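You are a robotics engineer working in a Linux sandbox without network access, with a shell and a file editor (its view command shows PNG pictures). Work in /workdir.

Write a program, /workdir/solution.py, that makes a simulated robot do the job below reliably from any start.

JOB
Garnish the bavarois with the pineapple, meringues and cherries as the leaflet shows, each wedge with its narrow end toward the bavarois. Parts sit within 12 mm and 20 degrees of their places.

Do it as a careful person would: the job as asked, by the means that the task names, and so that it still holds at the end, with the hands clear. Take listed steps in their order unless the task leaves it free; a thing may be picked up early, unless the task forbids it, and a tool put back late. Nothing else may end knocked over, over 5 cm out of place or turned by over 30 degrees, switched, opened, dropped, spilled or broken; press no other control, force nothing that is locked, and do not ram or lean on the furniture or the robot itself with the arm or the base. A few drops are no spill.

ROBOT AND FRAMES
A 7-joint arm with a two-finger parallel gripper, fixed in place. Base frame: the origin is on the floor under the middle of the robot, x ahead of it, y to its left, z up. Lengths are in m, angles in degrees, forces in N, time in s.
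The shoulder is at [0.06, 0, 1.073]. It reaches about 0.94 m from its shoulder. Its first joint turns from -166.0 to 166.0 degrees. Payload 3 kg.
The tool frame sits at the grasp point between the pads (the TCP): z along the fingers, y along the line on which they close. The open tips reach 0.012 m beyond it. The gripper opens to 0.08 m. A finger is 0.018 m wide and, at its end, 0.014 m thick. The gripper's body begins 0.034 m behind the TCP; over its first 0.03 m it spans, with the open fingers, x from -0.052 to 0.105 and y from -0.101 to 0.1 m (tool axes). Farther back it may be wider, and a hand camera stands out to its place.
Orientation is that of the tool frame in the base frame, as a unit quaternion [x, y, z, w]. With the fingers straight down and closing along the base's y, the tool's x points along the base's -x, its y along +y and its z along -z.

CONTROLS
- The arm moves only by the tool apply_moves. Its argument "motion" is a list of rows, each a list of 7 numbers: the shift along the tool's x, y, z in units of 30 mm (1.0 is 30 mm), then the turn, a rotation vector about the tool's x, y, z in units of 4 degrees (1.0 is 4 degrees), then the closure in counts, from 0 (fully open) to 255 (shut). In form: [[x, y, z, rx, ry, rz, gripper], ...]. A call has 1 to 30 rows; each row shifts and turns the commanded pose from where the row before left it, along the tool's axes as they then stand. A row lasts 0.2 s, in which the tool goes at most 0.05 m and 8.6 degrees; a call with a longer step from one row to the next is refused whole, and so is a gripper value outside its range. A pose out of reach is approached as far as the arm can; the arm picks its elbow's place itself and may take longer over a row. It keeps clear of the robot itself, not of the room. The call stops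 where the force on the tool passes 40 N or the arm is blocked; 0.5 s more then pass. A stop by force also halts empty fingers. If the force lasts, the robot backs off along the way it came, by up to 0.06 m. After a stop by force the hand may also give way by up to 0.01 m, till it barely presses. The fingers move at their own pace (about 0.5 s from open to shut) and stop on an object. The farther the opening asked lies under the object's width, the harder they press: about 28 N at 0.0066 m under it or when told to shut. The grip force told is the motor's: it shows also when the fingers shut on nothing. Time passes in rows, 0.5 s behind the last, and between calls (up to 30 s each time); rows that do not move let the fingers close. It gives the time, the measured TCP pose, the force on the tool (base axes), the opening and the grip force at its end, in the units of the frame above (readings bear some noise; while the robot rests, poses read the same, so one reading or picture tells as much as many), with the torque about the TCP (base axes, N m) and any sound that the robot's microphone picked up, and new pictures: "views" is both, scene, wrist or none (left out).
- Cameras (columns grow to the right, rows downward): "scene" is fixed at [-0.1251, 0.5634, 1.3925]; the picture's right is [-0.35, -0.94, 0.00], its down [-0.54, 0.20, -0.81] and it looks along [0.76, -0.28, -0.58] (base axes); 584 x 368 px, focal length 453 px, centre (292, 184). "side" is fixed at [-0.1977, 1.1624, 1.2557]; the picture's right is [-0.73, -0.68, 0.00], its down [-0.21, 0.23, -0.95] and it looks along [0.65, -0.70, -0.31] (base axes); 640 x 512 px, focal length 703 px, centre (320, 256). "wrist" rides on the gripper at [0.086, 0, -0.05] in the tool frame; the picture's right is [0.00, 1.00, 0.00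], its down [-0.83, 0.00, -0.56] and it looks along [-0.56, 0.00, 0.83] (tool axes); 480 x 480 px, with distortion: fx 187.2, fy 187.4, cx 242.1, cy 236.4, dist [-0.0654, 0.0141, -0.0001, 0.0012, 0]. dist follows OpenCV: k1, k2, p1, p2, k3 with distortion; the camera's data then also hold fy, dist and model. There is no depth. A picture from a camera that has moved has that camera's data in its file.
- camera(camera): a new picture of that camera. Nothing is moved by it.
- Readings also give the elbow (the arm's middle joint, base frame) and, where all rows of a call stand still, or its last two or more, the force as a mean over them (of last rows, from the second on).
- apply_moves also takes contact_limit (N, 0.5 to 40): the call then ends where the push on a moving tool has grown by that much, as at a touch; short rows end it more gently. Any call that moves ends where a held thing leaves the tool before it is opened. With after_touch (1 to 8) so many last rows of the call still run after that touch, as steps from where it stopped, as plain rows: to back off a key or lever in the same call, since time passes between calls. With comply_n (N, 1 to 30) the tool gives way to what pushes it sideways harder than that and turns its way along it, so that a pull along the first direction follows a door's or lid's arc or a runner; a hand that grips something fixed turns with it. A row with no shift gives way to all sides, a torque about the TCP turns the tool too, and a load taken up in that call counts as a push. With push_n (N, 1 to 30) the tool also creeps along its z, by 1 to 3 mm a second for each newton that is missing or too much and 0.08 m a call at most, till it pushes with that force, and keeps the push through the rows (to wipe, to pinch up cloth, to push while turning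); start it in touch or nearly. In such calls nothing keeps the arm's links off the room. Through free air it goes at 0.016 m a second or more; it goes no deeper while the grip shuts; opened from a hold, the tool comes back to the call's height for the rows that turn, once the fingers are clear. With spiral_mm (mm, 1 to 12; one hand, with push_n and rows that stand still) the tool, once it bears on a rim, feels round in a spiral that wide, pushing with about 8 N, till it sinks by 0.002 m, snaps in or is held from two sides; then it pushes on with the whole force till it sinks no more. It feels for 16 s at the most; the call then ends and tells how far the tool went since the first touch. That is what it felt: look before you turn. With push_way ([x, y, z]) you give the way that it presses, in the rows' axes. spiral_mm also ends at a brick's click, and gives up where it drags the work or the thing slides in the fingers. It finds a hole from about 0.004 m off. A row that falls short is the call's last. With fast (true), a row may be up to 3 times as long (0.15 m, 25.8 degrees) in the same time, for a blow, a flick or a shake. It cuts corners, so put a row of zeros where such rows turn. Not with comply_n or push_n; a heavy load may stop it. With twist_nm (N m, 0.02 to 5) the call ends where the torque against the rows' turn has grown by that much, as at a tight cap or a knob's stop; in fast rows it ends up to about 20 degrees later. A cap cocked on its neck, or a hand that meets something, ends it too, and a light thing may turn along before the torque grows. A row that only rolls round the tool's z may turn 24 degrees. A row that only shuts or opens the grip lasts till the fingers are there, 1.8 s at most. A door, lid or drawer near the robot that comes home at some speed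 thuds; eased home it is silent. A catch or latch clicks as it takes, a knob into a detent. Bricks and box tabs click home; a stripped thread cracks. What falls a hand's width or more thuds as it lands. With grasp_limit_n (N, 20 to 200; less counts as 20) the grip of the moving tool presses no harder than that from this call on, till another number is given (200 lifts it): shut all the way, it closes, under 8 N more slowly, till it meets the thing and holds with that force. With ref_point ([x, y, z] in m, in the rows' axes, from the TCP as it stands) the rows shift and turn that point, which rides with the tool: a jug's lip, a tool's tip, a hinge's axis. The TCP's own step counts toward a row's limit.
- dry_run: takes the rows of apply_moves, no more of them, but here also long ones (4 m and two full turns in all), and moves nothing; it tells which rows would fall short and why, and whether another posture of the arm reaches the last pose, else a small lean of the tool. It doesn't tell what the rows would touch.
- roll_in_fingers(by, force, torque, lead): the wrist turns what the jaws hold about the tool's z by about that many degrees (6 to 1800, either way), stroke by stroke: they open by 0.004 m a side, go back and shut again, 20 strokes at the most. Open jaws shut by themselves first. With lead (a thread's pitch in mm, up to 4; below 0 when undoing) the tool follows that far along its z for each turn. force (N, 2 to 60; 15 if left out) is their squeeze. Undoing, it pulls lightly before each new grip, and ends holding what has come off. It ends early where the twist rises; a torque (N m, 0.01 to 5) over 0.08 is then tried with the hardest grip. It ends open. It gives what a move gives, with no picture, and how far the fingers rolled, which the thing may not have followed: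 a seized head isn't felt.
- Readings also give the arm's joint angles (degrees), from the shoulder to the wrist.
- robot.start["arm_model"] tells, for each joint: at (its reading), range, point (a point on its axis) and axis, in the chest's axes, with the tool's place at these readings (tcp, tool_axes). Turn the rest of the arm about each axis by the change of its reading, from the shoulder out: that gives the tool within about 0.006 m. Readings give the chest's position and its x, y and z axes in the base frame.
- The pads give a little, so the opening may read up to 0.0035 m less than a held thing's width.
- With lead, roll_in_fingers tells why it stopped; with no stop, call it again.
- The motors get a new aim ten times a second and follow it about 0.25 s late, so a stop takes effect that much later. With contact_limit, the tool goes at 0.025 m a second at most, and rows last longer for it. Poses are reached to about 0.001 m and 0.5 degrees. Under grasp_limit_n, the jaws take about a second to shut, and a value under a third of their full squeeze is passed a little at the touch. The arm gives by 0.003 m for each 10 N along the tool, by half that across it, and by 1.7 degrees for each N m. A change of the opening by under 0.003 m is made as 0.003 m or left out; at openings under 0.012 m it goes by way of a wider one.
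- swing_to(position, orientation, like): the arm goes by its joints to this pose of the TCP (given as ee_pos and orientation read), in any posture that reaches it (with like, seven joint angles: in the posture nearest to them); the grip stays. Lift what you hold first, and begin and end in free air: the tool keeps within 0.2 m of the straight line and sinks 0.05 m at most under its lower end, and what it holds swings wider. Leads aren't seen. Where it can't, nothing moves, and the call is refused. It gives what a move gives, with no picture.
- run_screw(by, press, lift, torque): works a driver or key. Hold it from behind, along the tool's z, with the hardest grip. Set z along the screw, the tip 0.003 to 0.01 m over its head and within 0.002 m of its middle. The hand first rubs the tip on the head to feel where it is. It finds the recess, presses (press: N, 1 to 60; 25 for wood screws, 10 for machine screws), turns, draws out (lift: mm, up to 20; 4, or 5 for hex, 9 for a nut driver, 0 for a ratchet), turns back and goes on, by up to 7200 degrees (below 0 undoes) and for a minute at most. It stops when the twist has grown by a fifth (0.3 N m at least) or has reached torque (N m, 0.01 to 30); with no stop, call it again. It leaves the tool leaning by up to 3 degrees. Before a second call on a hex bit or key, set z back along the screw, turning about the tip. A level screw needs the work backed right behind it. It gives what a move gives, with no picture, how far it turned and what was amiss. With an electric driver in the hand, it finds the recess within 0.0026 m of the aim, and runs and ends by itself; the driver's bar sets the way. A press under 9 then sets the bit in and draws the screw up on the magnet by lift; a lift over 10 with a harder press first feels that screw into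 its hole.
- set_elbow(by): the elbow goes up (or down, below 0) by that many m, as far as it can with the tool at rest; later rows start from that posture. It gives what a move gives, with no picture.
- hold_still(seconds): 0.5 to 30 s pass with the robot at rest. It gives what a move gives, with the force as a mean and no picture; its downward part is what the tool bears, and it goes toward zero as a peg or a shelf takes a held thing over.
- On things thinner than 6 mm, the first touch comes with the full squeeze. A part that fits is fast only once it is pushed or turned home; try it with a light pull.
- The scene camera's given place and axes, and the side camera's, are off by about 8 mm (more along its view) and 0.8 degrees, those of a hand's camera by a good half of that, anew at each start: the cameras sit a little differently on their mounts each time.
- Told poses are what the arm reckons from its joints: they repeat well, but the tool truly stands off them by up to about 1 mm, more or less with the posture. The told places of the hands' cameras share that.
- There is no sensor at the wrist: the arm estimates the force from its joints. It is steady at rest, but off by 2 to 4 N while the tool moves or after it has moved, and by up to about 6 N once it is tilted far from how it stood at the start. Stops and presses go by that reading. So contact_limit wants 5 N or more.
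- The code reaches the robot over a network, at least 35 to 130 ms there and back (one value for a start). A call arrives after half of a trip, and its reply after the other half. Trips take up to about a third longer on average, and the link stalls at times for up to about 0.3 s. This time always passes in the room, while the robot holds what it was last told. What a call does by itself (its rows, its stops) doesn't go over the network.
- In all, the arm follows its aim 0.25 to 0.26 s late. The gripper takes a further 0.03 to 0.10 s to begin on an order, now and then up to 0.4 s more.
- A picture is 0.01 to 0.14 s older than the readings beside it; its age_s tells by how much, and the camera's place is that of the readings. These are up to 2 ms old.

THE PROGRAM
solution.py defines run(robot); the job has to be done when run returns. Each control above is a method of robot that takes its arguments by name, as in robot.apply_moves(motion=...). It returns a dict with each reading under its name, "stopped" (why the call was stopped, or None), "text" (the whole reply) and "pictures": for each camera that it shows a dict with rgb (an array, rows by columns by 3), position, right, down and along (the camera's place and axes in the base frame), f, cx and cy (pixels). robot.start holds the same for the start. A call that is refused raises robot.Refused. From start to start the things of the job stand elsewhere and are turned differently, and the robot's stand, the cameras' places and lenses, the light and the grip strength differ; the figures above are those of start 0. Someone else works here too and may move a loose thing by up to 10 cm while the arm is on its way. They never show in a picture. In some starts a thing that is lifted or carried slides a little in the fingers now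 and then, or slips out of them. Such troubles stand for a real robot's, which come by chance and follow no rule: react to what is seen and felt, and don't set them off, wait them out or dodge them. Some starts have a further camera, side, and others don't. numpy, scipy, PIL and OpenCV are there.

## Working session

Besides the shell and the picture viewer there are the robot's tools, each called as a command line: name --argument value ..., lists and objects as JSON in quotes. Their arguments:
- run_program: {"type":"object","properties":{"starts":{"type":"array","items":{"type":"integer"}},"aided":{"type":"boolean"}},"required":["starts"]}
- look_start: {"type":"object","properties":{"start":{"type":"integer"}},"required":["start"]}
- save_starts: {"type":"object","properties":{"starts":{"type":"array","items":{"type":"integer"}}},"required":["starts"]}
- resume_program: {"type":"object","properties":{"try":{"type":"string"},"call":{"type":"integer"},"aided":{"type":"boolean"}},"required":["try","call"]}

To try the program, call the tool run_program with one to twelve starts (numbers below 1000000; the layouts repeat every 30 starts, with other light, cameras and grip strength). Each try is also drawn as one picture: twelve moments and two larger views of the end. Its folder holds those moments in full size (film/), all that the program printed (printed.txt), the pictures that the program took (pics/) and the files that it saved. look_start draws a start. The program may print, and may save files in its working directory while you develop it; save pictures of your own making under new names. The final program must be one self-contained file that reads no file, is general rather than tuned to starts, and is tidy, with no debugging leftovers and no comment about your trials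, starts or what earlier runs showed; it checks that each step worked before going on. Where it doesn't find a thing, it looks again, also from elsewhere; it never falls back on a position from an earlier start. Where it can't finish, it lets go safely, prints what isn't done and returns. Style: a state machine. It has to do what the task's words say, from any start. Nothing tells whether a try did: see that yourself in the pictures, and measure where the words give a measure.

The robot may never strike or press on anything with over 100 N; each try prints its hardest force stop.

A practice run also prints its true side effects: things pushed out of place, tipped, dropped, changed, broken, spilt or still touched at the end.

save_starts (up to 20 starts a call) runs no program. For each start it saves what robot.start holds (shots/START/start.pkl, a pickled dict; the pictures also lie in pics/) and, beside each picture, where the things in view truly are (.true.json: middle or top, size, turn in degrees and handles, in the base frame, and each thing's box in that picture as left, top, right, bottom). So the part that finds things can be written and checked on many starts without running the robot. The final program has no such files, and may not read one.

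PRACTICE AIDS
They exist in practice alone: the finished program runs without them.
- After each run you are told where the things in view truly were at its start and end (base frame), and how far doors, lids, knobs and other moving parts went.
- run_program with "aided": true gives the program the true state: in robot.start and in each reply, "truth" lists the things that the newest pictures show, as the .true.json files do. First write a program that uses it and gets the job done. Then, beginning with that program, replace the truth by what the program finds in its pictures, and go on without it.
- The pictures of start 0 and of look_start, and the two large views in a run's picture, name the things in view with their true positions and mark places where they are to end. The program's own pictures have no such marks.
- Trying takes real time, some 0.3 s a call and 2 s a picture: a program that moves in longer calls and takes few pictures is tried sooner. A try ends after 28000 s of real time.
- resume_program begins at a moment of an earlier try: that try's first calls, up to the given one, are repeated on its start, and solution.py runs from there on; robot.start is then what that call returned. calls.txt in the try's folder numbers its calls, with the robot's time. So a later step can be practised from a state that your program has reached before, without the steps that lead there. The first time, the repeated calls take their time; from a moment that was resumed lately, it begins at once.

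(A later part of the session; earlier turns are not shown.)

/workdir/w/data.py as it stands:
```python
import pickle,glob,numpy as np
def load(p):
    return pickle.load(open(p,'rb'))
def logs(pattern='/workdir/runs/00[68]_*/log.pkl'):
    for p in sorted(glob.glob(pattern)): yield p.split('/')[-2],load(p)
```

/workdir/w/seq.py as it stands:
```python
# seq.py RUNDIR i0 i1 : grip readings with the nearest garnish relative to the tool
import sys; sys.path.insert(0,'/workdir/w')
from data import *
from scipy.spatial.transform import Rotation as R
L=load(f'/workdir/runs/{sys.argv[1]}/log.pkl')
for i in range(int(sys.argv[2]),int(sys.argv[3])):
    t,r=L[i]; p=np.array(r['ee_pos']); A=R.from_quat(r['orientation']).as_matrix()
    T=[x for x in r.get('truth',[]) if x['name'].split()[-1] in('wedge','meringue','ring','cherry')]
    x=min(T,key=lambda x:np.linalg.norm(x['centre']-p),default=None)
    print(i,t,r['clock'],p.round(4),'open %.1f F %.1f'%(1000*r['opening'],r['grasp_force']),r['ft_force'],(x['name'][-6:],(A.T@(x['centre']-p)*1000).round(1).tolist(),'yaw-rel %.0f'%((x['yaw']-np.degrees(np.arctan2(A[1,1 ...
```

resume_program --try "033_start0" --call 189 --aided true

```text
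start 0: the program ran to its end; ended at 1707 s after 601 calls; force stops 1, the hardest at 40 N; side effects: none; picture: runs/035_start0/film.png
truly, at the start (base frame, m): pineapple ring middle [0.448, 0.523, 0.751], turned -28.0 degrees; pineapple wedge middle [0.418, 0.369, 0.752], turned -8.0 degrees; meringue middle [0.921, 0.074, 0.757], turned -35.0 degrees; cocktail cherry middle [0.853, -0.024, 0.753], turned -35.0 degrees; pineapple wedge middle [0.338, 0.411, 0.752], turned 72.0 degrees; meringue middle [0.848, 0.125, 0.757], turned -35.0 degrees; cocktail cherry middle [0.779, 0.028, 0.753], turned -35.0 degrees; pineapple wedge middle [0.451, 0.433, 0.752], turned 177.0 degrees; meringue middle [0.886, 0.023, 0.757], turned -35.0 degrees; cocktail cherry middle [0.823, -0.067, 0.753], turned -35.0 degrees; pineapple wedge middle [0.372, 0.475, 0.752], turned -88.0 degrees; meringue middle [0.812, 0.075, 0.757], turned -35.0 degrees; cocktail cherry middle [0.749, -0.016, 0.753], turned -35.0 degrees; bavarois middle [0.624, 0.249, 0.779], turned -45.0 degrees
truly, at the end (base frame, m): pineapple ring middle [0.624, 0.25, 0.825], turned -58.0 degrees; pineapple wedge middle [0.555, 0.318, 0.756], turned 134.0 degrees; meringue middle [0.884, 0.116, 0.754], turned -157.0 degrees; cocktail cherry middle [0.624, 0.291, 0.822], turned 42.0 degrees; pineapple wedge middle [0.693, 0.18, 0.756], turned -44.0 degrees; meringue middle [0.627, 0.343, 0.758], turned -111.0 degrees; cocktail cherry middle [0.666, 0.249, 0.822], turned -57.0 degrees; pineapple wedge middle [0.556, 0.18, 0.756], turned -137.0 degrees; meringue middle [0.624, 0.15, 0.761], turned 2.0 degrees; cocktail cherry middle [0.582, 0.249, 0.822], turned -73.0 degrees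; pineapple wedge middle [0.692, 0.319, 0.756], turned 45.0 degrees; meringue middle [0.525, 0.249, 0.761], turned -40.0 degrees; cocktail cherry middle [0.624, 0.207, 0.822], turned 16.0 degrees; bavarois middle [0.624, 0.249, 0.779], turned -45.0 degrees; leaflet middle [0.745, 0.59, 0.873], turned -63.0 degrees; baking tray middle [0.413, 0.456, 0.746], turned -28.0 degrees
Not done; still to be placed: 1 of 4 (meringue).
```

resume_program --try "033_start7" --call 174 --aided true

```text
start 7: the program ran to its end; ended at 1271 s after 557 calls; force stops 0; side effects: garnish meringue1 broken; picture: runs/036_start7/film.png
truly, at the start (base frame, m): pineapple ring middle [-0.012, 0.631, 0.751], turned 6.0 degrees; pineapple wedge middle [0.05, 0.487, 0.752], turned 26.0 degrees; meringue middle [0.586, 0.656, 0.757], turned 1.0 degrees; cocktail cherry middle [0.588, 0.537, 0.753], turned 1.0 degrees; pineapple wedge middle [-0.04, 0.477, 0.752], turned 106.0 degrees; meringue middle [0.496, 0.655, 0.757], turned 1.0 degrees; cocktail cherry middle [0.498, 0.536, 0.753], turned 1.0 degrees; pineapple wedge middle [0.042, 0.559, 0.752], turned -149.0 degrees; meringue middle [0.587, 0.594, 0.757], turned 1.0 degrees; cocktail cherry middle [0.588, 0.484, 0.753], turned 1.0 degrees; pineapple wedge middle [-0.048, 0.549, 0.752], turned -54.0 degrees; meringue middle [0.497, 0.593, 0.757], turned 1.0 degrees; cocktail cherry middle [0.498, 0.483, 0.753], turned 1.0 degrees; bavarois middle [0.265, 0.568, 0.779], turned 0.0 degrees
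truly, at the end (base frame, m): pineapple ring middle [0.265, 0.569, 0.825], turned -18.0 degrees; pineapple wedge middle [0.168, 0.571, 0.756], turned 180.0 degrees; meringue middle [0.333, 0.499, 0.761], turned -82.0 degrees; cocktail cherry middle [0.236, 0.598, 0.822], turned 60.0 degrees; pineapple wedge middle [0.265, 0.669, 0.756], turned 89.0 degrees; meringue middle [0.198, 0.637, 0.761], turned 66.0 degrees; cocktail cherry middle [0.295, 0.539, 0.822], turned 67.0 degrees; pineapple wedge middle [0.363, 0.568, 0.756], turned 2.0 degrees; meringue middle [0.333, 0.637, 0.761], turned -83.0 degrees; cocktail cherry middle [0.235, 0.539, 0.822], turned -38.0 degrees; pineapple wedge middle [0.263, 0.472, 0.756], turned -90.0 degrees; meringue middle [0.195, 0.5, 0.761], turned 89.0 degrees; cocktail cherry middle [0.295, 0.597, 0.822], turned -30.0 degrees; bavarois middle [0.265, 0.568, 0.779], turned 0.0 degrees; baking tray middle [0.542, 0.57, 0.746], turned 1.0 degrees; baking tray middle [-0.003, 0.557, 0.746], turned 6.0 degrees
The bavarois is garnished.
```

```bash
cd /workdir; grep -v "> align \|> grasp \|> place \|place   > " runs/035_start0/dev.txt | grep -v "changed by as much" | awk '/meringue/{f=1} f' | cut -c1-175 | head -64
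```

```text
  600  144 choose  > approach meringue FALLEN -131 [0.833 0.107 0.744] -> [0.437 0.406 0.744] cost 3.43 lean 0 h 15.0 turn 1 136
  627  148 grasp   > carry    open 26.7/1.3 rel [ 5.  -2.7  4.9] tilt 119
  641  167 inspect > choose   placed [3.5 3.9] tilt119 n 4414
  641  170 choose  > approach meringue FALLEN 34 [0.789 0.09  0.744] -> [0.798 0.057 0.744] cost 4.11 lean 12 h 16.6 turn 167 74
  649  170 approach> choose   err [3.6 3.1] tilt119 n 4414
  649  172 choose  > approach meringue FALLEN 60 [0.789 0.092 0.744] -> [0.815 0.003 0.744] cost 6.07 lean 35 h 19.5 turn -86 104
  662  172 approach> choose   err [4.4 3.8] tilt119 n 4314
  662  175 choose  > search   
  675  175 search  > choose    n 4414
  675  178 choose  > approach meringue [0.436 0.406 0.744] -> [0.623 0.347 0.748] cost 0.44 lean 20 h 17.4 turn 16 58
  701  180 align   > choose   err [3.9 0.5] tilt119 n 4414
  701  183 choose  > approach meringue FALLEN 54 [0.436 0.408 0.744] -> [0.381 0.396 0.744] cost 2.06 lean -30/50 h 19.4 turn 186 16
  709  183 approach> choose   err [4.6 2.4] tilt119 n 4414
  709  185 choose  > approach meringue FALLEN 57 [0.435 0.4   0.744] -> [0.358 0.448 0.744] cost 2.50 lean 50/-30 h 19.1 turn 10 71
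  720  185 approach> choose   err [6.2 9.5] tilt119 n 4414
  720  188 choose  > approach meringue FALLEN 54 [0.437 0.408 0.744] -> [0.381 0.396 0.744] cost 2.56 lean -30/50 h 19.4 turn 186 16
  731  188 approach> choose   err [4.3 2. ] tilt119 n 4414
  731  191 choose  > approach meringue FALLEN 54 [0.434 0.401 0.744] -> [0.358 0.448 0.744] cost 2.92 lean 0 h 15.0 turn 187 87
  736  191 approach> choose   err [6.6 9.1] tilt119 n 4414
  736  193 choose  > approach meringue [0.438 0.403 0.744] -> [0.623 0.347 0.748] cost 0.45 lean 20 h 17.4 turn 58 58
  748  193 approach> choose   err [2.9 7. ] tilt119 n 4414
  748  195 choose  > approach meringue FALLEN 40 [0.436 0.408 0.744] -> [0.381 0.396 0.744] cost 3.17 lean 0 h 15.0 turn -47 34
  766  199 grasp   > carry    open 27.9/1.3 rel [-2.4  3.9  4.9] tilt 121
  776  208 inspect > choose   placed [-6.4  5.1] tilt131 n 4414
  776  210 choose  > approach meringue FALLEN 145 [0.378 0.397 0.744] -> [0.374 0.479 0.744] cost 1.95 lean 50/-30 h 19.1 turn 93 70
  803  214 grasp   > carry    open 27.3/1.4 rel [-8.3 -1.9  5.1] tilt 131
  815  235 inspect > choose   placed [-5.8 26.2] tilt119 n 4414
  815  238 choose  > approach meringue [0.368 0.501 0.744] -> [0.623 0.347 0.748] cost 0.45 lean 20 h 17.4 turn 76 58
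  828  240 align   > choose   err [3.6 3.3] tilt119 n 4414
  828  243 choose  > approach meringue FALLEN 95 [0.367 0.501 0.744] -> [0.358 0.448 0.744] cost 3.44 lean 15 h 16.9 turn -102 84
  836  243 approach> choose   err [1.  4.4] tilt119 n 4314
  836  245 choose  > search   
  847  245 search  > choose    n 4414
  847  248 choose  > approach meringue FALLEN 89 [0.368 0.5   0.744] -> [0.381 0.396 0.744] cost 3.45 lean 30 h 17.9 turn 31 38
  860  248 approach> choose   err [0.2 5.2] tilt119 n 4414
  860  250 choose  > approach meringue [0.367 0.502 0.744] -> [0.623 0.347 0.748] cost 0.52 lean 20 h 17.4 turn 120 58
  886  254 grasp   > carry    open 27.3/4.7 rel [ 3.2 -3.2  8.3] tilt 119
  896  265 inspect > choose   placed [ 3.5 -4.3] tilt119 n 4414
  896  267 choose  > approach meringue [0.868 0.079 0.744] -> [0.624 0.151 0.748] cost 0.76 lean -25 h 17.7 turn 47 75
  924  271 grasp   > carry    open 27.6/2.3 rel [1.7 0.8 3.8] tilt 0
  934  286 inspect > choose   placed [ 0.  -1.3] n 4414
  934  288 choose  > approach meringue FALLEN 71 [0.788 0.092 0.744] -> [0.892 0.035 0.744] cost 4.76 lean 35 h 18.0 turn 104 158
  940  288 approach> choose   err [5.2 4.1] tilt119 n 4414
  940  290 choose  > search   
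  967  290 search  > choose    n 4414
  967  296 choose  > approach meringue FALLEN 58 [0.789 0.091 0.744] -> [0.818 0.086 0.744] cost 6.01 lean 35 h 19.5 turn -87 -82
  983  296 approach> choose   err [3.7 4.1] tilt119 n 4414
  983  299 choose  > approach meringue [0.788 0.09  0.744] -> [0.526 0.249 0.748] cost 0.56 lean 20 h 17.4 turn 135 151
 1000  302 align   > choose   err [5.5 1.5] tilt119 n 4414
 1000  305 choose  > approach meringue FALLEN 144 [0.884 0.108 0.744] -> [0.892 0.035 0.744] cost 4.65 lean 35 h 19.5 turn 177 142
 1004  305 approach> choose   err [-2.5  4.3] tilt119 n 4414
 1004  307 choose  > approach meringue FALLEN 64 [0.789 0.092 0.744] -> [0.838 0.115 0.744] cost 6.58 lean 45 h 19.3 turn 97 146
 1012  307 approach> choose   err [4.4 4.2] tilt119 n 4414
 1012  309 choose  > approach meringue FALLEN 58 [0.789 0.091 0.744] -> [0.818 0.086 0.744] cost 6.72 lean 35 h 19.5 turn -87 -82
 1022  309 approach> choose   err [4.4 3.4] tilt119 n 4414
 1022  312 choose  > search   
 1049  312 search  > choose    n 4414
 1049  318 choose  > approach meringue FALLEN 57 [0.79  0.091 0.744] -> [0.818 0.086 0.744] cost 7.17 lean 35 h 19.5 turn -89 -84
 1066  318 approach> choose   err [4.1 3.8] tilt119 n 4414
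 1066  321 choose  > search   
 1128  321 search  > choose    n 4414
 1128  335 choose  > approach meringue FALLEN 58 [0.789 0.091 0.744] -> [0.818 0.086 0.744] cost 7.64 lean 35 h 19.5 turn -88 -82
 1143  335 approach> choose   err [4.1 4.2] tilt119 n 4414
 1143  338 choose  > approach meringue FALLEN 44 [0.789 0.091 0.744] -> [0.818 0.086 0.744] cost 5.58 lean 15 h 18.4 turn -2 127
```

```bash
cd /workdir && grep -v "> align \|> grasp \|> place \|place   > " runs/036_start7/dev.txt | grep -v "changed by as much" | awk '/meringue/{f=1} /approach ring/{f=0} f' | cut -c1-165 | head -50; python3 w/seq.py 036_start7 1 550 | awk '$2=="grasp"' | grep ringue | awk '{for(i=1;i<=NF;i++) if($i=="F" && $(i+1)>7) print}' | cut -c1-200
```

```text
  601  150 choose  > approach meringue FALLEN 34 [0.555 0.573 0.744] -> [0.05  0.495 0.744] cost 2.96 lean 0 h 15.0 turn -15 32
  621  154 grasp   > carry    open 27.3/4.3 rel [-3.5 -0.2  6.5] tilt 131
  633  167 inspect > choose   placed [-3.3  2.1] tilt131 n 4414
  633  169 choose  > approach meringue FALLEN -26 [0.509 0.639 0.744] -> [0.59  0.573 0.744] cost 4.09 lean -15 h 16.9 turn 59 16
  658  173 grasp   > carry    open 27.3/1.7 rel [ 6.7 -3.8  7.4] tilt 131
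  670  190 inspect > choose   placed [ 1. -7.] tilt131 n 4414
  670  192 choose  > approach meringue FALLEN -180 [0.6   0.618 0.744] -> [0.545 0.643 0.744] cost 3.53 lean -15 h 16.9 turn -8 37
  683  194 align   > choose   err [-7.1 -0.3] tilt119 n 4414
  683  197 choose  > approach meringue FALLEN -61 [0.59  0.571 0.744] -> [0.043 0.565 0.744] cost 2.75 lean 0 h 15.0 turn 71 -62
  693  199 align   > choose   err [ 0.5 -4.7] tilt131 n 4414
  693  202 choose  > approach meringue FALLEN -64 [0.586 0.571 0.744] -> [0.043 0.565 0.744] cost 3.13 lean 25 h 17.7 turn -111 114
  701  202 approach> choose   err [ 2.  -5.5] tilt131 n 4414
  701  204 choose  > approach meringue FALLEN -78 [0.589 0.571 0.744] -> [0.043 0.565 0.744] cost 2.54 lean -30/50 h 19.4 turn 54 87
  731  208 grasp   > carry    open 27.6/0.9 rel [11.4 -0.2  6. ] tilt 131
  744  225 inspect > choose   placed [-7.   2.4] n 4414
  744  227 choose  > approach meringue FALLEN -180 [0.598 0.617 0.744] -> [0.545 0.643 0.744] cost 2.98 lean 20 h 17.4 turn 131 172
  756  229 align   > choose   err [-5.2 -1.6] tilt119 n 4414
  756  232 choose  > approach meringue FALLEN 161 [0.599 0.619 0.744] -> [0.59  0.643 0.744] cost 2.69 lean -30/50 h 19.4 turn -67 121
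  774  237 grasp   > carry    open 28.2/1.0 rel [ 7.7 -1.7  6.3] tilt 119
  791  248 inspect > choose   placed [-8.  1.] n 4414
  791  250 choose  > approach meringue [0.036 0.567 0.744] -> [0.196 0.64  0.748] cost 0.38 lean 20 h 17.4 turn 20 56
  819  255 grasp   > carry    open 26.7/1.4 rel [ 1.6 -0.5  5.3] tilt 0
   ! carry 820.8 [0.1318, 0.6191, 0.7906] [1.0, 1.4, 0.3] 0.0264 1.1 ['stopped in row 5: the held thing left the tool; the commanded pose is now the measured one']
  821  270 carry   > recover  open 26.4/1.1 rel [1.7 0.1 6.6] tilt 0
  825  271 recover > choose    n 4414
  825  275 choose  > approach meringue FALLEN 177 [0.116 0.65  0.74 ] -> [-0.046  0.555  0.744] cost 2.48 lean 0 h 15.0 turn -88 76
  851  279 grasp   > carry    open 27.9/1.8 rel [ 6.5 -0.9  5.5] tilt 130
  865  294 inspect > choose   placed [ 7.5 -0.1] tilt131 n 4414
  865  297 choose  > approach meringue FALLEN -1 [-0.042  0.555  0.744] -> [-0.039  0.486  0.744] cost 1.95 lean -30/50 h 19.4 turn 78 -4
  883  301 grasp   > carry    open 27.9/1.4 rel [6.7 1.1 7.2] tilt 131
  896  315 inspect > choose   placed [ 2.2 13.5] n 4414
  896  317 choose  > approach meringue [-0.037  0.5    0.744] -> [0.196 0.64  0.748] cost 0.38 lean 20 h 17.4 turn 19 56
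  954  321 grasp   > carry    open 24.2/1.2 rel [ 2.2 -0.1  4.3] tilt 0
  964  364 inspect > choose   placed [ 1.7 -2.5] n 4414
  964  366 choose  > approach meringue FALLEN 134 [0.051 0.494 0.744] -> [-0.043  0.52   0.744] cost 1.93 lean 50/-30 h 19.1 turn 42 79
  984  370 grasp   > carry    open 27.6/1.4 rel [-7.8  0.5  4.1] tilt 130
  997  381 inspect > choose   placed [ 9.8 -0.3] n 4414
  997  384 choose  > approach meringue [-0.032  0.521  0.744] -> [0.335 0.638 0.748] cost 0.39 lean 20 h 17.4 turn 19 -22
 1024  388 grasp   > recover  open 27.0/0.0 rel [-1.   0.4 11.5] tilt 0
 1030  402 recover > choose    n 4414
 1030  407 choose  > approach meringue [-0.033  0.519  0.744] -> [0.335 0.638 0.748] cost 0.41 lean 20 h 17.4 turn -25 -22
 1058  411 grasp   > carry    open 26.4/1.0 rel [1.7 0.1 5.9] tilt 0
 1068  430 inspect > choose   placed [-1.9 -0.9] n 4414
 1068  432 choose  > approach meringue [0.5   0.593 0.744] -> [0.195 0.501 0.748] cost 0.54 lean 20 h 17.4 turn 81 149
 1094  436 grasp   > carry    open 27.3/1.8 rel [ 0.6 -0.2  4.1] tilt 0
 1104  451 inspect > choose   placed [ 0.3 -0.9] n 4414
 1104  453 choose  > approach meringue [0.583 0.645 0.744] -> [0.333 0.499 0.748] cost 0.58 lean 25 h 17.7 turn 166 -106
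 1133  457 grasp   > carry    open 26.4/1.5 rel [-0.3  0.   4.2] tilt 0
 1151  483 inspect > choose   placed [-0.3 -0.3] n 4414
400 grasp 1023.2 [-0.034   0.5229  0.7619] open 23.2 F 13.8 [1.3, 2.0, -1.7] ('ringue', [1.5, 0.6, 4.7], 'yaw-rel 7', 0)  
```

```bash
cd /workdir && wc -l src/*.py && cat src/a_head.py
```

```text
  205 src/a_head.py
  323 src/b_plan.py
  485 src/c_view.py
  421 src/d_job.py
  119 src/dev_aided.py
   92 src/dev_probe.py
   50 src/dev_probe2.py
   51 src/dev_probe3.py
   40 src/dev_probe4.py
   36 src/dev_probe5.py
   28 src/dev_topple.py
   59 src/dev_wrap.py
 1909 total
"""Garnish the pineapple bavarois as its leaflet shows.

The leaflet's steps: four wedges on the plate between the hollows, narrow end
inward; four meringues on the plate in line with the hollows; the ring on the
middle of the top; a cherry in each hollow.

Lengths are in m and angles in degrees, in the base frame unless noted.
"""

from collections import Counter
from dataclasses import dataclass, field, replace
from enum import Enum, auto
from functools import cache, cached_property
from itertools import product

import cv2
import numpy as np
from scipy.ndimage import uniform_filter1d
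from scipy.optimize import least_squares, linear_sum_assignment
from scipy.spatial.transform import Rotation

# --------------------------------------------------------------------------
# The things of the job
# --------------------------------------------------------------------------

TABLE_Z = 0.740
TRAY_Z, TRAY_RIM_Z = 0.744, 0.752
TRAY_HALF = np.array([0.100, 0.125])
PLATE_Z, PLATE_RIM_Z = 0.748, 0.755
PLATE_WELL_RADIUS, PLATE_RADIUS = 0.114, 0.132
TOP_Z, TOP_RADIUS, FOOT_RADIUS = 0.818, 0.061, 0.081
GARNISH_RADIUS = 0.098          # wedges and meringues, from the plate's middle
HOLLOW_RADIUS = 0.042           # hollows, from the plate's middle
HOLLOW_DEPTH = 0.002
LEAFLET_WIDTH, LEAFLET_LENGTH, LEAFLET_LEAN = 0.420, 0.297, 28.0
STAND_RADIUS = 0.28

PLACE_SLACK, TURN_SLACK = 0.007, 12.0       # well inside the 12 mm and 20 degrees allowed

UP = np.array([0.0, 0.0, 1.0])


def unit(angle):
    """The level unit vector(s) that point toward the given angle(s)."""
    a = np.radians(angle)
    return np.stack([np.cos(a), np.sin(a), np.zeros_like(a)], axis=-1)


def bearing(vector):
    return np.degrees(np.arctan2(vector[..., 1], vector[..., 0]))


def wrap(angle, low=-180.0):
    return (angle - low) % 360.0 + low


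def line_angle(angle):
    """The angle between two lines, from -90 to 90."""
    return wrap(2 * angle) / 2


def level_distance(a, b):
    return np.hypot(a[..., 0] - b[..., 0], a[..., 1] - b[..., 1])


def first(pair):
    return pair[0]


def at_height(point, z):
    return np.array([point[0], point[1], z])


def revolved(profile):
    """Points on a body of revolution, from (radius, height) pairs."""
    circle = unit(np.arange(0.0, 360.0, 10.0))
    return np.vstack([r * circle + z * UP for r, z in profile])


@dataclass(frozen=True, eq=False)
class Kind:
    """A kind of garnish. Its frame has the origin in the middle of its foot."""
    name: str
    count: int
    height: float
    radius: float       # of an upright cylinder that holds it
    width: float        # between the pads
    squeeze_to: float   # the opening that holds it gently; None for a brittle part, which is felt for
    tip_gaps: tuple     # heights of the fingertips over its foot at which it holds well
    hull: np.ndarray    # points whose convex hull is its shape
    falls: tuple = ()   # the ways it lies after a fall: a turn about its z, then a tilt toward x


WEDGE = Kind("wedge", 4, 0.016, 0.017, 0.025, 0.021, (0.002, 0.005, 0.0095), np.array(   # x: toward the wide end
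    [(x, side * y, z) for x, y in ((-0.011, 0.0067), (0.011, 0.0122))
     for side in (-1, 1) for z in (0.0, 0.016)]), falls=((104.0, 90.0), (0.0, 90.0), (180.0, 90.0)))
MERINGUE = Kind("meringue", 4, 0.027, 0.014, 0.028, None, (0.003, 0.0045), revolved(
    [(0.0095, 0.0), (0.014, 0.005), (0.013, 0.011), (0.008, 0.018), (0.0005, 0.0265)]), falls=((0.0, 128.0),))
RING = Kind("ring", 1, 0.015, 0.027, 0.052, 0.0467, (0.004,), revolved(
    [(0.024, 0.0), (0.0265, 0.003), (0.0265, 0.011), (0.024, 0.014)]))
CHERRY = Kind("cherry", 4, 0.018, 0.010, 0.020, 0.0157, (0.005,), revolved(
    [(0.0096 * np.cos(a), 0.009 + 0.0094 * np.sin(a)) for a in np.radians(np.arange(-70, 71, 20))]))
STEPS = (WEDGE, MERINGUE, RING, CHERRY)


UPRIGHT = (0.0, 0.0)
WAIST = 0.008 * UP      # the point of a part that lies over its position, however it has fallen


@dataclass(eq=False)
class Part:
    """A garnish, or a place for one."""
    kind: Kind
    pos: np.ndarray
    yaw: float = 0.0
    fall: tuple = UPRIGHT

    @property
    def fallen(self):
        return self.fall != UPRIGHT

    @property
    def directed(self):
        """Whether its yaw matters."""
        return self.kind is WEDGE or self.fallen

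    @property
    def rotation(self):
        return Rotation.from_euler("zyz", [*self.fall, self.yaw], degrees=True).as_matrix()

    def placed(self, points):
        """Where these points of its kind's frame are."""
        rotation = self.rotation
        return self.pos + (points - WAIST) @ rotation.T - ((self.kind.hull - WAIST) @ rotation[2]).min() * UP

    def matches(self, other, slack=PLACE_SLACK, turn_slack=TURN_SLACK):
        if other.kind is not self.kind or other.fallen != self.fallen or np.linalg.norm(other.pos - self.pos) > slack:
            return False
        if self.fallen:
            return abs(line_angle(other.yaw - self.yaw)) < 30.0
        return not self.directed or abs(wrap(other.yaw - self.yaw)) < turn_slack


def on_table(part):
    return part.pos[2] < (TABLE_Z + TRAY_Z) / 2


@dataclass(eq=False)
class Site:
    """Where a larger thing stands, and how it is turned."""
    pos: np.ndarray
    yaw: float = 0.0

    def local(self, points):
        offset = points - self.pos
        return offset @ unit(self.yaw), offset @ unit(self.yaw + 90.0)


@dataclass
class World:
    plate: Site = None      # yaw: toward one of the hollows
    leaflet: Site = None    # the middle of its lower edge; yaw: along that edge, to the right
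    trays: list = field(default_factory=list)
    parts: list = field(default_factory=list)
    traces: list = field(default_factory=list)      # where parts were when they went missing
    balks: list = field(default_factory=list)       # tool poses at which a grasp came to nothing

    def places(self, kind):
        """Where the leaflet shows the parts of this kind."""
        middle = at_height(self.plate.pos, 0.0)
        if kind is RING:
            return [Part(kind, middle + TOP_Z * UP)]
        radius, z, turn = {WEDGE: (GARNISH_RADIUS, PLATE_Z, 45.0),
                           MERINGUE: (GARNISH_RADIUS, PLATE_Z, 0.0),
                           CHERRY: (HOLLOW_RADIUS, TOP_Z - HOLLOW_DEPTH, 0.0)}[kind]
        angles = self.plate.yaw + turn + 90.0 * np.arange(4)
        return [Part(kind, middle + radius * unit(a) + z * UP, a) for a in angles]

    def open_places(self, kind):
        return [place for place in self.places(kind) if not any(map(place.matches, self.parts))]

    def loose_parts(self, kind):
        return [part for part in self.parts if part.kind is kind and not any(map(part.matches, self.places(kind)))]

    def missing(self, kind):
        return kind.count - sum(part.kind is kind for part in self.parts)

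    def lost(self, kind):
        """Whether a part of this kind has gone missing, and so may lie anywhere and anyhow."""
        return self.missing(kind) > 0 and any(trace.kind is kind for trace in self.traces)

    def tray_margin(self, point):
        """How far this point lies inside a tray's edge."""
        return max(((TRAY_HALF - np.abs(tray.local(point))).min() for tray in self.trays), default=-np.inf)

    def top_under(self, point):
        """The height of the bavarois at this point."""
        return TOP_Z - HOLLOW_DEPTH * any(level_distance(point, hollow.pos) < 0.01 for hollow in self.places(CHERRY))

    def floor_under(self, point):
        """The height of the plate, tray or table at this point."""
        radius = level_distance(point, self.plate.pos)
        if radius < PLATE_RADIUS:
            return np.interp(radius, [PLATE_WELL_RADIUS - 0.005, PLATE_RADIUS], [PLATE_Z, PLATE_RIM_Z])
        return TRAY_Z if self.tray_margin(point) > 0 else TABLE_Z
```

```bash
cd /workdir && cat src/b_plan.py
```

```text
# --------------------------------------------------------------------------
# The arm and the hand: reach and clearance
# --------------------------------------------------------------------------

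SHOULDER = np.array([0.06, 0.0, 1.073])
UPPER_ARM, FOREARM, FOREARM_SKEW = 0.3266, 0.3928, 12.1
WRIST_OFFSET, HAND_LENGTH = 0.088, 0.207
MAX_OPENING = 0.08
TIP_LENGTH, TIP_HALF_WIDTH = 0.012, 0.009
JAW_PLAY = 0.007        # between each open pad and the part
HOVER = 0.055           # height of the look over a grasp
CAMERA = np.array([0.086, 0.0, -0.05])


@dataclass(frozen=True, eq=False)
class Pose:
    """A tool pose whose fingers close along a level line.

    heading: where the camera's side of the hand faces.
    lean: how far the fingers point toward that side, which lifts the camera.
    """
    pos: np.ndarray
    heading: float
    lean: float = 0.0

    @cached_property
    def axes(self):
        ahead, lean = unit(self.heading), np.radians(self.lean)
        x = np.cos(lean) * ahead + np.sin(lean) * UP
        z = np.sin(lean) * ahead - np.cos(lean) * UP
        return np.column_stack([x, unit(self.heading - 90.0), z])

    @property
    def turn(self):
        """The heading counted from the way back to the shoulder, as the last joint winds."""
        return wrap(self.heading - bearing(SHOULDER - self.pos), -135.0)

    def raised(self, by):
        return replace(self, pos=self.pos + by * UP)

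    def at(self, z):
        return replace(self, pos=at_height(self.pos, z))


def facing_back(pos, turn=0.0, lean=0.0):
    return Pose(pos, bearing(SHOULDER - pos) + turn, lean)


def interpolate(a, b, step, turn_step):
    """Poses from a (left out) to b, on an arc round the shoulder."""
    def polar(pose):
        offset = pose.pos - SHOULDER
        return np.array([np.hypot(*offset[:2]), bearing(offset), pose.pos[2], pose.turn, pose.lean])

    start, change = polar(a), polar(b) - polar(a)
    arc = np.radians(change[1]) * max(start[0], start[0] + change[0])
    length = np.linalg.norm([change[0], arc, change[2]])
    angle = np.hypot(change[1] + change[3], change[4])
    count = int(np.ceil(max(length / step, angle / turn_step, 1.0)))
    poses = []
    for share in np.arange(1, count + 1) / count:
        radius, azimuth, z, turn, lean = start + share * change
        poses.append(Pose(at_height(SHOULDER + radius * unit(azimuth), z), azimuth + 180.0 + turn, lean))
    return poses


def penalty(margin, scale):
    """A cost that fades as the margin grows and is infinite where there is none."""
    return np.exp(-margin / scale) if margin >= 0 else np.inf


def posture_cost(pose):
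    """How near the pose comes to the arm's limits, with the elbow up."""
    x, y, z = pose.axes.T
    flange = pose.pos - HAND_LENGTH * z - SHOULDER
    back = (flange @ z) * z - flange
    back /= np.linalg.norm(back)
    wrist = flange + WRIST_OFFSET * back
    span = np.linalg.norm(wrist)
    stretch = UPPER_ARM + FOREARM - 0.002 - span
    if stretch < 0 or span < 0.21:
        return np.inf
    at_wrist = np.arccos((FOREARM ** 2 + span ** 2 - UPPER_ARM ** 2) / (2 * FOREARM * span))
    bend = np.degrees(np.arctan2(-wrist @ back, wrist @ z) - at_wrist) - FOREARM_SKEW
    roll = wrap(np.degrees(np.arctan2(y @ back, x @ back)), -135.0)
    return (penalty(stretch, 0.008) + penalty(bend + 25.0, 8.0)
            + penalty(min(roll + 112.0, 204.0 - roll), 8.0))


def box_points(xs, ys, zs):
    return np.stack(np.meshgrid(xs, ys, zs), axis=-1).reshape(-1, 3)


@cache
def finger_points(opening):
    """Points on both fingers, in tool axes."""
    finger = np.vstack([
        box_points([-TIP_HALF_WIDTH, 0.0, TIP_HALF_WIDTH], opening / 2 + np.linspace(0, thick, 3), [z])
        for z, thick in ((TIP_LENGTH, 0.014), (0.003, 0.015), (-0.008, 0.019), (-0.02, 0.024), (-0.032, 0.027))])
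    return np.vstack([finger, finger * [1, -1, 1]])


BODY_POINTS = np.vstack(       # the gripper's body, the block on its back, the camera and the wrist
    [box_points([-half, 0.0, half], np.linspace(-0.102, 0.102, 15), [z])
     for half, z in ((0.021, -0.034), (0.025, -0.05), (0.028, -0.07), (0.032, -0.1))]
    + [box_points([-0.053, -0.038], np.linspace(-0.03, 0.03, 5), [-0.045, -0.065, -0.09])]
    + [box_points([x], [-0.015, 0.0, 0.015], [z])
       for x, z in ((0.075, -0.056), (0.096, -0.042), (0.111, -0.064), (0.05, -0.085))]
    + [revolved([(0.05, -0.11), (0.085, -0.14), (0.06, -0.2), (0.06, -0.27)])[::3]])


def cylinder_distance(points, middle, radius, top):
    out, above = level_distance(points, middle) - radius, points[:, 2] - top
    return np.hypot(np.maximum(out, 0), np.maximum(above, 0)) + np.minimum(np.maximum(out, above), 0)


def bavarois_distance(points, plate):
    share = np.clip((points[:, 2] - PLATE_Z) / (TOP_Z - PLATE_Z), 0.0, 1.0)
    return cylinder_distance(points, plate.pos, FOOT_RADIUS + share * (TOP_RADIUS - FOOT_RADIUS), TOP_Z)


def leaflet_distance(points, leaflet):
    along, behind = leaflet.local(points)
    height, lean = points[:, 2] - TABLE_Z, np.radians(LEAFLET_LEAN)
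    gaps = np.stack([height * np.sin(lean) - behind * np.cos(lean),
                     np.abs(along) - LEAFLET_WIDTH / 2,
                     height - LEAFLET_LENGTH * np.cos(lean)])
    return np.linalg.norm(np.maximum(gaps, 0), axis=0) + np.minimum(gaps.max(axis=0), 0)


def rim_distance(points, tray):
    x, y = tray.local(points)
    edge = np.maximum(np.abs(x) - TRAY_HALF[0], np.abs(y) - TRAY_HALF[1])
    return np.maximum(np.abs(edge + 0.003) - 0.004, points[:, 2] - TRAY_RIM_Z)


def plate_rim_distance(points, plate):
    radius = level_distance(points, plate.pos)
    surface = np.interp(radius, [PLATE_WELL_RADIUS - 0.01, PLATE_WELL_RADIUS, PLATE_RADIUS - 0.004],
                        [PLATE_Z - 0.005, PLATE_Z, PLATE_RIM_Z])
    return np.maximum(points[:, 2] - surface, radius - PLATE_RADIUS)


def clearance_cost(world, pose, opening, handled=None):
    """How near the hand comes to anything but the part that it handles."""
    fingers = pose.pos + finger_points(opening) @ pose.axes.T
    body = pose.pos + BODY_POINTS @ pose.axes.T
    hand = np.vstack([fingers, body])
    cost = penalty(bavarois_distance(body, world.plate).min() - 0.004, 0.004)
    cost += penalty(body[:, 2].min() - TRAY_Z - 0.006, 0.005)
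    cost += penalty(plate_rim_distance(body, world.plate).min() - 0.004, 0.004)
    cost += 0.3 * penalty(plate_rim_distance(fingers, world.plate).min(), 0.002)
    if fingers[:, 2].min() < TOP_Z:
        cost += penalty(bavarois_distance(fingers, world.plate).min() - 0.002, 0.003)
    if world.leaflet:
        cost += penalty(leaflet_distance(hand, world.leaflet).min() - 0.004, 0.01)
    for tray in world.trays:
        cost += penalty(rim_distance(hand, tray).min() - 0.001, 0.002)
    for part in world.parts:
        if part is not handled and level_distance(part.pos, pose.pos) < 0.16:
            top = part.pos[2] + part.kind.height
            cost += penalty(cylinder_distance(hand, part.pos, part.kind.radius, top).min() - 0.001, 0.003)
    return cost


# --------------------------------------------------------------------------
# Choosing grasps and routes
# --------------------------------------------------------------------------

LEANS = (-30.0, -25.0, -20.0, -15.0, 0.0, 7.0, 12.0, 15.0, 20.0, 25.0, 30.0, 35.0, 40.0, 45.0, 50.0)
ALL_ROUND = np.arange(0.0, 360.0, 7.5)
EASY = 2.0              # the cost up to which a transfer is made without looking for a way round


def open_width(kind):
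    return min(kind.width + 2 * JAW_PLAY, MAX_OPENING)


def grasp_pose(part, heading, lean, tip_gap, shift=0.0):
    """The pose with the pads on the part's middle, or so far ahead of it, and the tips just off its support."""
    a = np.radians(lean)
    height = TIP_LENGTH * np.cos(a) + TIP_HALF_WIDTH * abs(np.sin(a)) + tip_gap
    return Pose(part.pos + height * UP + (shift - 0.004 * np.sin(a)) * unit(heading), heading, lean)


def grasp_cost(world, pose, kind, handled):
    cost = posture_cost(pose)
    if np.isfinite(cost):
        cost += clearance_cost(world, pose, open_width(kind), handled)
        cost += 0.004 * abs(pose.lean) + 0.0003 * abs(pose.turn - 20.0)
        cost += sum(0.5 for balk in world.balks
                    if level_distance(balk.pos, pose.pos) < 0.012 and abs(wrap(balk.heading - pose.heading)) < 40.0)
    return cost


def grasp_options(world, site, handled, hemmed_in=False):
    """The best pose at a part or a place, as (cost, pose), for each way to hold the part.

    A way to hold is the lean, the height of the tips and, if the part is directed, the side that the camera faces.
    A part that is hemmed in may also be taken off its middle or a little askew.
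    """
    ends = (0.0, 180.0) if site.fallen else (0.0, 90.0, 180.0, 270.0) if site.directed else (0.0,)
    skews = ALL_ROUND if not site.directed else (0.0, -20.0, 20.0, -40.0, 40.0) if hemmed_in else (0.0,)
    shifts = (0.0, -0.0055, 0.0055) if hemmed_in else (0.0,)
    options = {}
    for lean, tip_gap, end, skew, shift in product(LEANS, site.kind.tip_gaps, ends, skews, shifts):
        pose, way = grasp_pose(site, site.yaw + end + skew, lean, tip_gap, shift), (lean, tip_gap, end)
        cost = (grasp_cost(world, pose, site.kind, handled) + 6000.0 * tip_gap ** 2
                + 70.0 * abs(shift) + 0.02 * abs(skew) * site.directed)
        if cost < options.get(way, [np.inf])[0]:
            options[way] = cost, pose
    return options


@dataclass(eq=False)
class Transfer:
    part: Part
    place: Part
    pick: Pose
    put: Pose
    cost: float


def cheapest(transfers):
    return min(filter(None, transfers), key=lambda transfer: transfer.cost, default=None)


def direct_transfer(part, place, picks, puts):
    return cheapest(Transfer(part, place, picks[way][1], puts[way][1], picks[way][0] + puts[way][0])
                    for way in picks if way in puts)


def free_spots(world, part):
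    """Spots on the trays where the part can be set down, the nearest first."""
    spots = [tray.pos + x * unit(tray.yaw) + y * unit(tray.yaw + 90.0) for tray in world.trays
             for x, y in product(np.linspace(-0.045, 0.045, 3), np.linspace(-0.07, 0.07, 5))]
    spots = [spot for spot in spots if all(other is part or level_distance(other.pos, spot) > other.kind.radius + 0.025
                                           for other in world.parts)]
    return sorted(spots, key=lambda spot: level_distance(spot, part.pos))[:8]


def relay_transfer(world, part, place, puts):
    """A move to a free spot, from which the part can be taken the way its place needs."""
    picks, relays = grasp_options(world, part, part, hemmed_in=True), []
    for spot, turn in product(free_spots(world, part), np.arange(0.0, 360.0, 45.0) if part.directed else (0.0,)):
        stop = replace(part, pos=spot, yaw=part.yaw + turn)
        options = grasp_options(world, stop, part)
        there, onward = direct_transfer(part, stop, picks, options), direct_transfer(stop, place, options, puts)
        if there and onward:
            relays.append(replace(there, cost=there.cost + onward.cost + 0.3))
    return cheapest(relays)


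def transfer_toward(world, part, place, puts):
    direct = direct_transfer(part, place, grasp_options(world, part, part), puts)
    return direct if direct and direct.cost < EASY else cheapest([direct, relay_transfer(world, part, place, puts)])


def righting_transfer(world, part):
    """A move that stands a fallen part up on a tray: the hand swings from one end of its lean to the other."""
    transfers = []
    for before, after, end in ((LEANS[0], LEANS[-1], 0.0), (LEANS[-1], LEANS[0], 180.0)):
        poses = [(Part(part.kind, spot), heading) for spot, heading in product(free_spots(world, part), ALL_ROUND)]
        poses = [(place, grasp_pose(place, heading, after, 0.0045)) for place, heading in poses]
        cost, place, put = min(((grasp_cost(world, pose, part.kind, part), place, pose) for place, pose in poses), key=first)
        if np.isfinite(cost):
            transfers.append(transfer_toward(world, part, place, {(before, gap, end): (cost, put) for gap in part.kind.tip_gaps}))
    return cheapest(transfers)


def transfers_in_order(world, kind):
    """For each loose part a move or None: first for those that have fallen or lie by a place, then the easiest first."""
    yield from (righting_transfer(world, part) for part in world.loose_parts(kind) if part.fallen)
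    parts, places = [part for part in world.loose_parts(kind) if not part.fallen], world.open_places(kind)
    yield from (transfer_toward(world, part, place, grasp_options(world, place, part))
                for part, place in product(parts, places) if np.linalg.norm(part.pos - place.pos) < 0.045)
    picks = [grasp_options(world, part, part) for part in parts]
    puts = [grasp_options(world, place, None) for place in places]
    costs = np.zeros((len(parts), len(places)))
    for i, j in np.ndindex(costs.shape):
        direct = direct_transfer(parts[i], places[j], picks[i], puts[j])
        costs[i, j] = (direct.cost if direct else 50.0) + 2.0 * on_table(parts[i])
    for i, j in sorted(zip(*linear_sum_assignment(costs)), key=lambda pair: costs[pair]):
        yield transfer_toward(world, parts[i], places[j], puts[j])


def plan_transfer(world, kind):
    """The next move of a loose part of this kind toward an open place, or None."""
    return next(filter(None, transfers_in_order(world, kind)), None)


def vantage(world, current, target, height):
    """A pose with the camera so high over the target, or as near to that as the arm gets."""
    outward = unit(bearing(target - SHOULDER))
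    options = []
    for turn, lean, short in product(np.arange(-60.0, 181.0, 30.0), (5.0, 15.0, 25.0), (0.0, 0.04, 0.1, 0.2, 0.35)):
        pose = facing_back(target - short * outward + height * UP, turn, lean)
        pose = replace(pose, pos=pose.pos - pose.axes @ CAMERA)
        cost = posture_cost(pose) + clearance_cost(world, pose, MAX_OPENING)
        options.append((cost + 15.0 * short + 0.02 * abs(lean - 15.0) + 0.001 * abs(pose.turn - current.turn), pose))
    cost, pose = min(options, key=lambda option: option[0])
    return pose if np.isfinite(cost) else None


def route(world, start, goal, opening):
    """Up, across and down: the cheapest such way from start to goal, drawn in where it would be out of reach."""
    lowest = max(start.pos[2], goal.pos[2])
    best, best_cost = None, np.inf
    for rise, inward in sorted(product(np.arange(0.0, 0.25, 0.02), (0.0, 0.06, 0.14)), key=sum):
        detour = 2.0 * (rise + inward)
        if detour > best_cost:
            break
        way = [start.at(lowest + rise), goal.at(lowest + rise)]
        if inward:
            across = interpolate(*way, 0.01, 2.0)
            way[1:1] = [replace(pose, pos=pose.pos - inward * unit(bearing(pose.pos - SHOULDER)))
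                        for pose in (across[len(across) // 4], across[3 * len(across) // 4])]
        cost = detour + max(min(clearance_cost(world, pose.raised(-0.008), opening), 1000.0)
                            + 0.1 * min(posture_cost(pose), 100.0)
                            for a, b in zip(way, way[1:]) for pose in interpolate(a, b, 0.015, 6.0))
        if cost < best_cost:
            best, best_cost = way + [goal], cost
    return best
```

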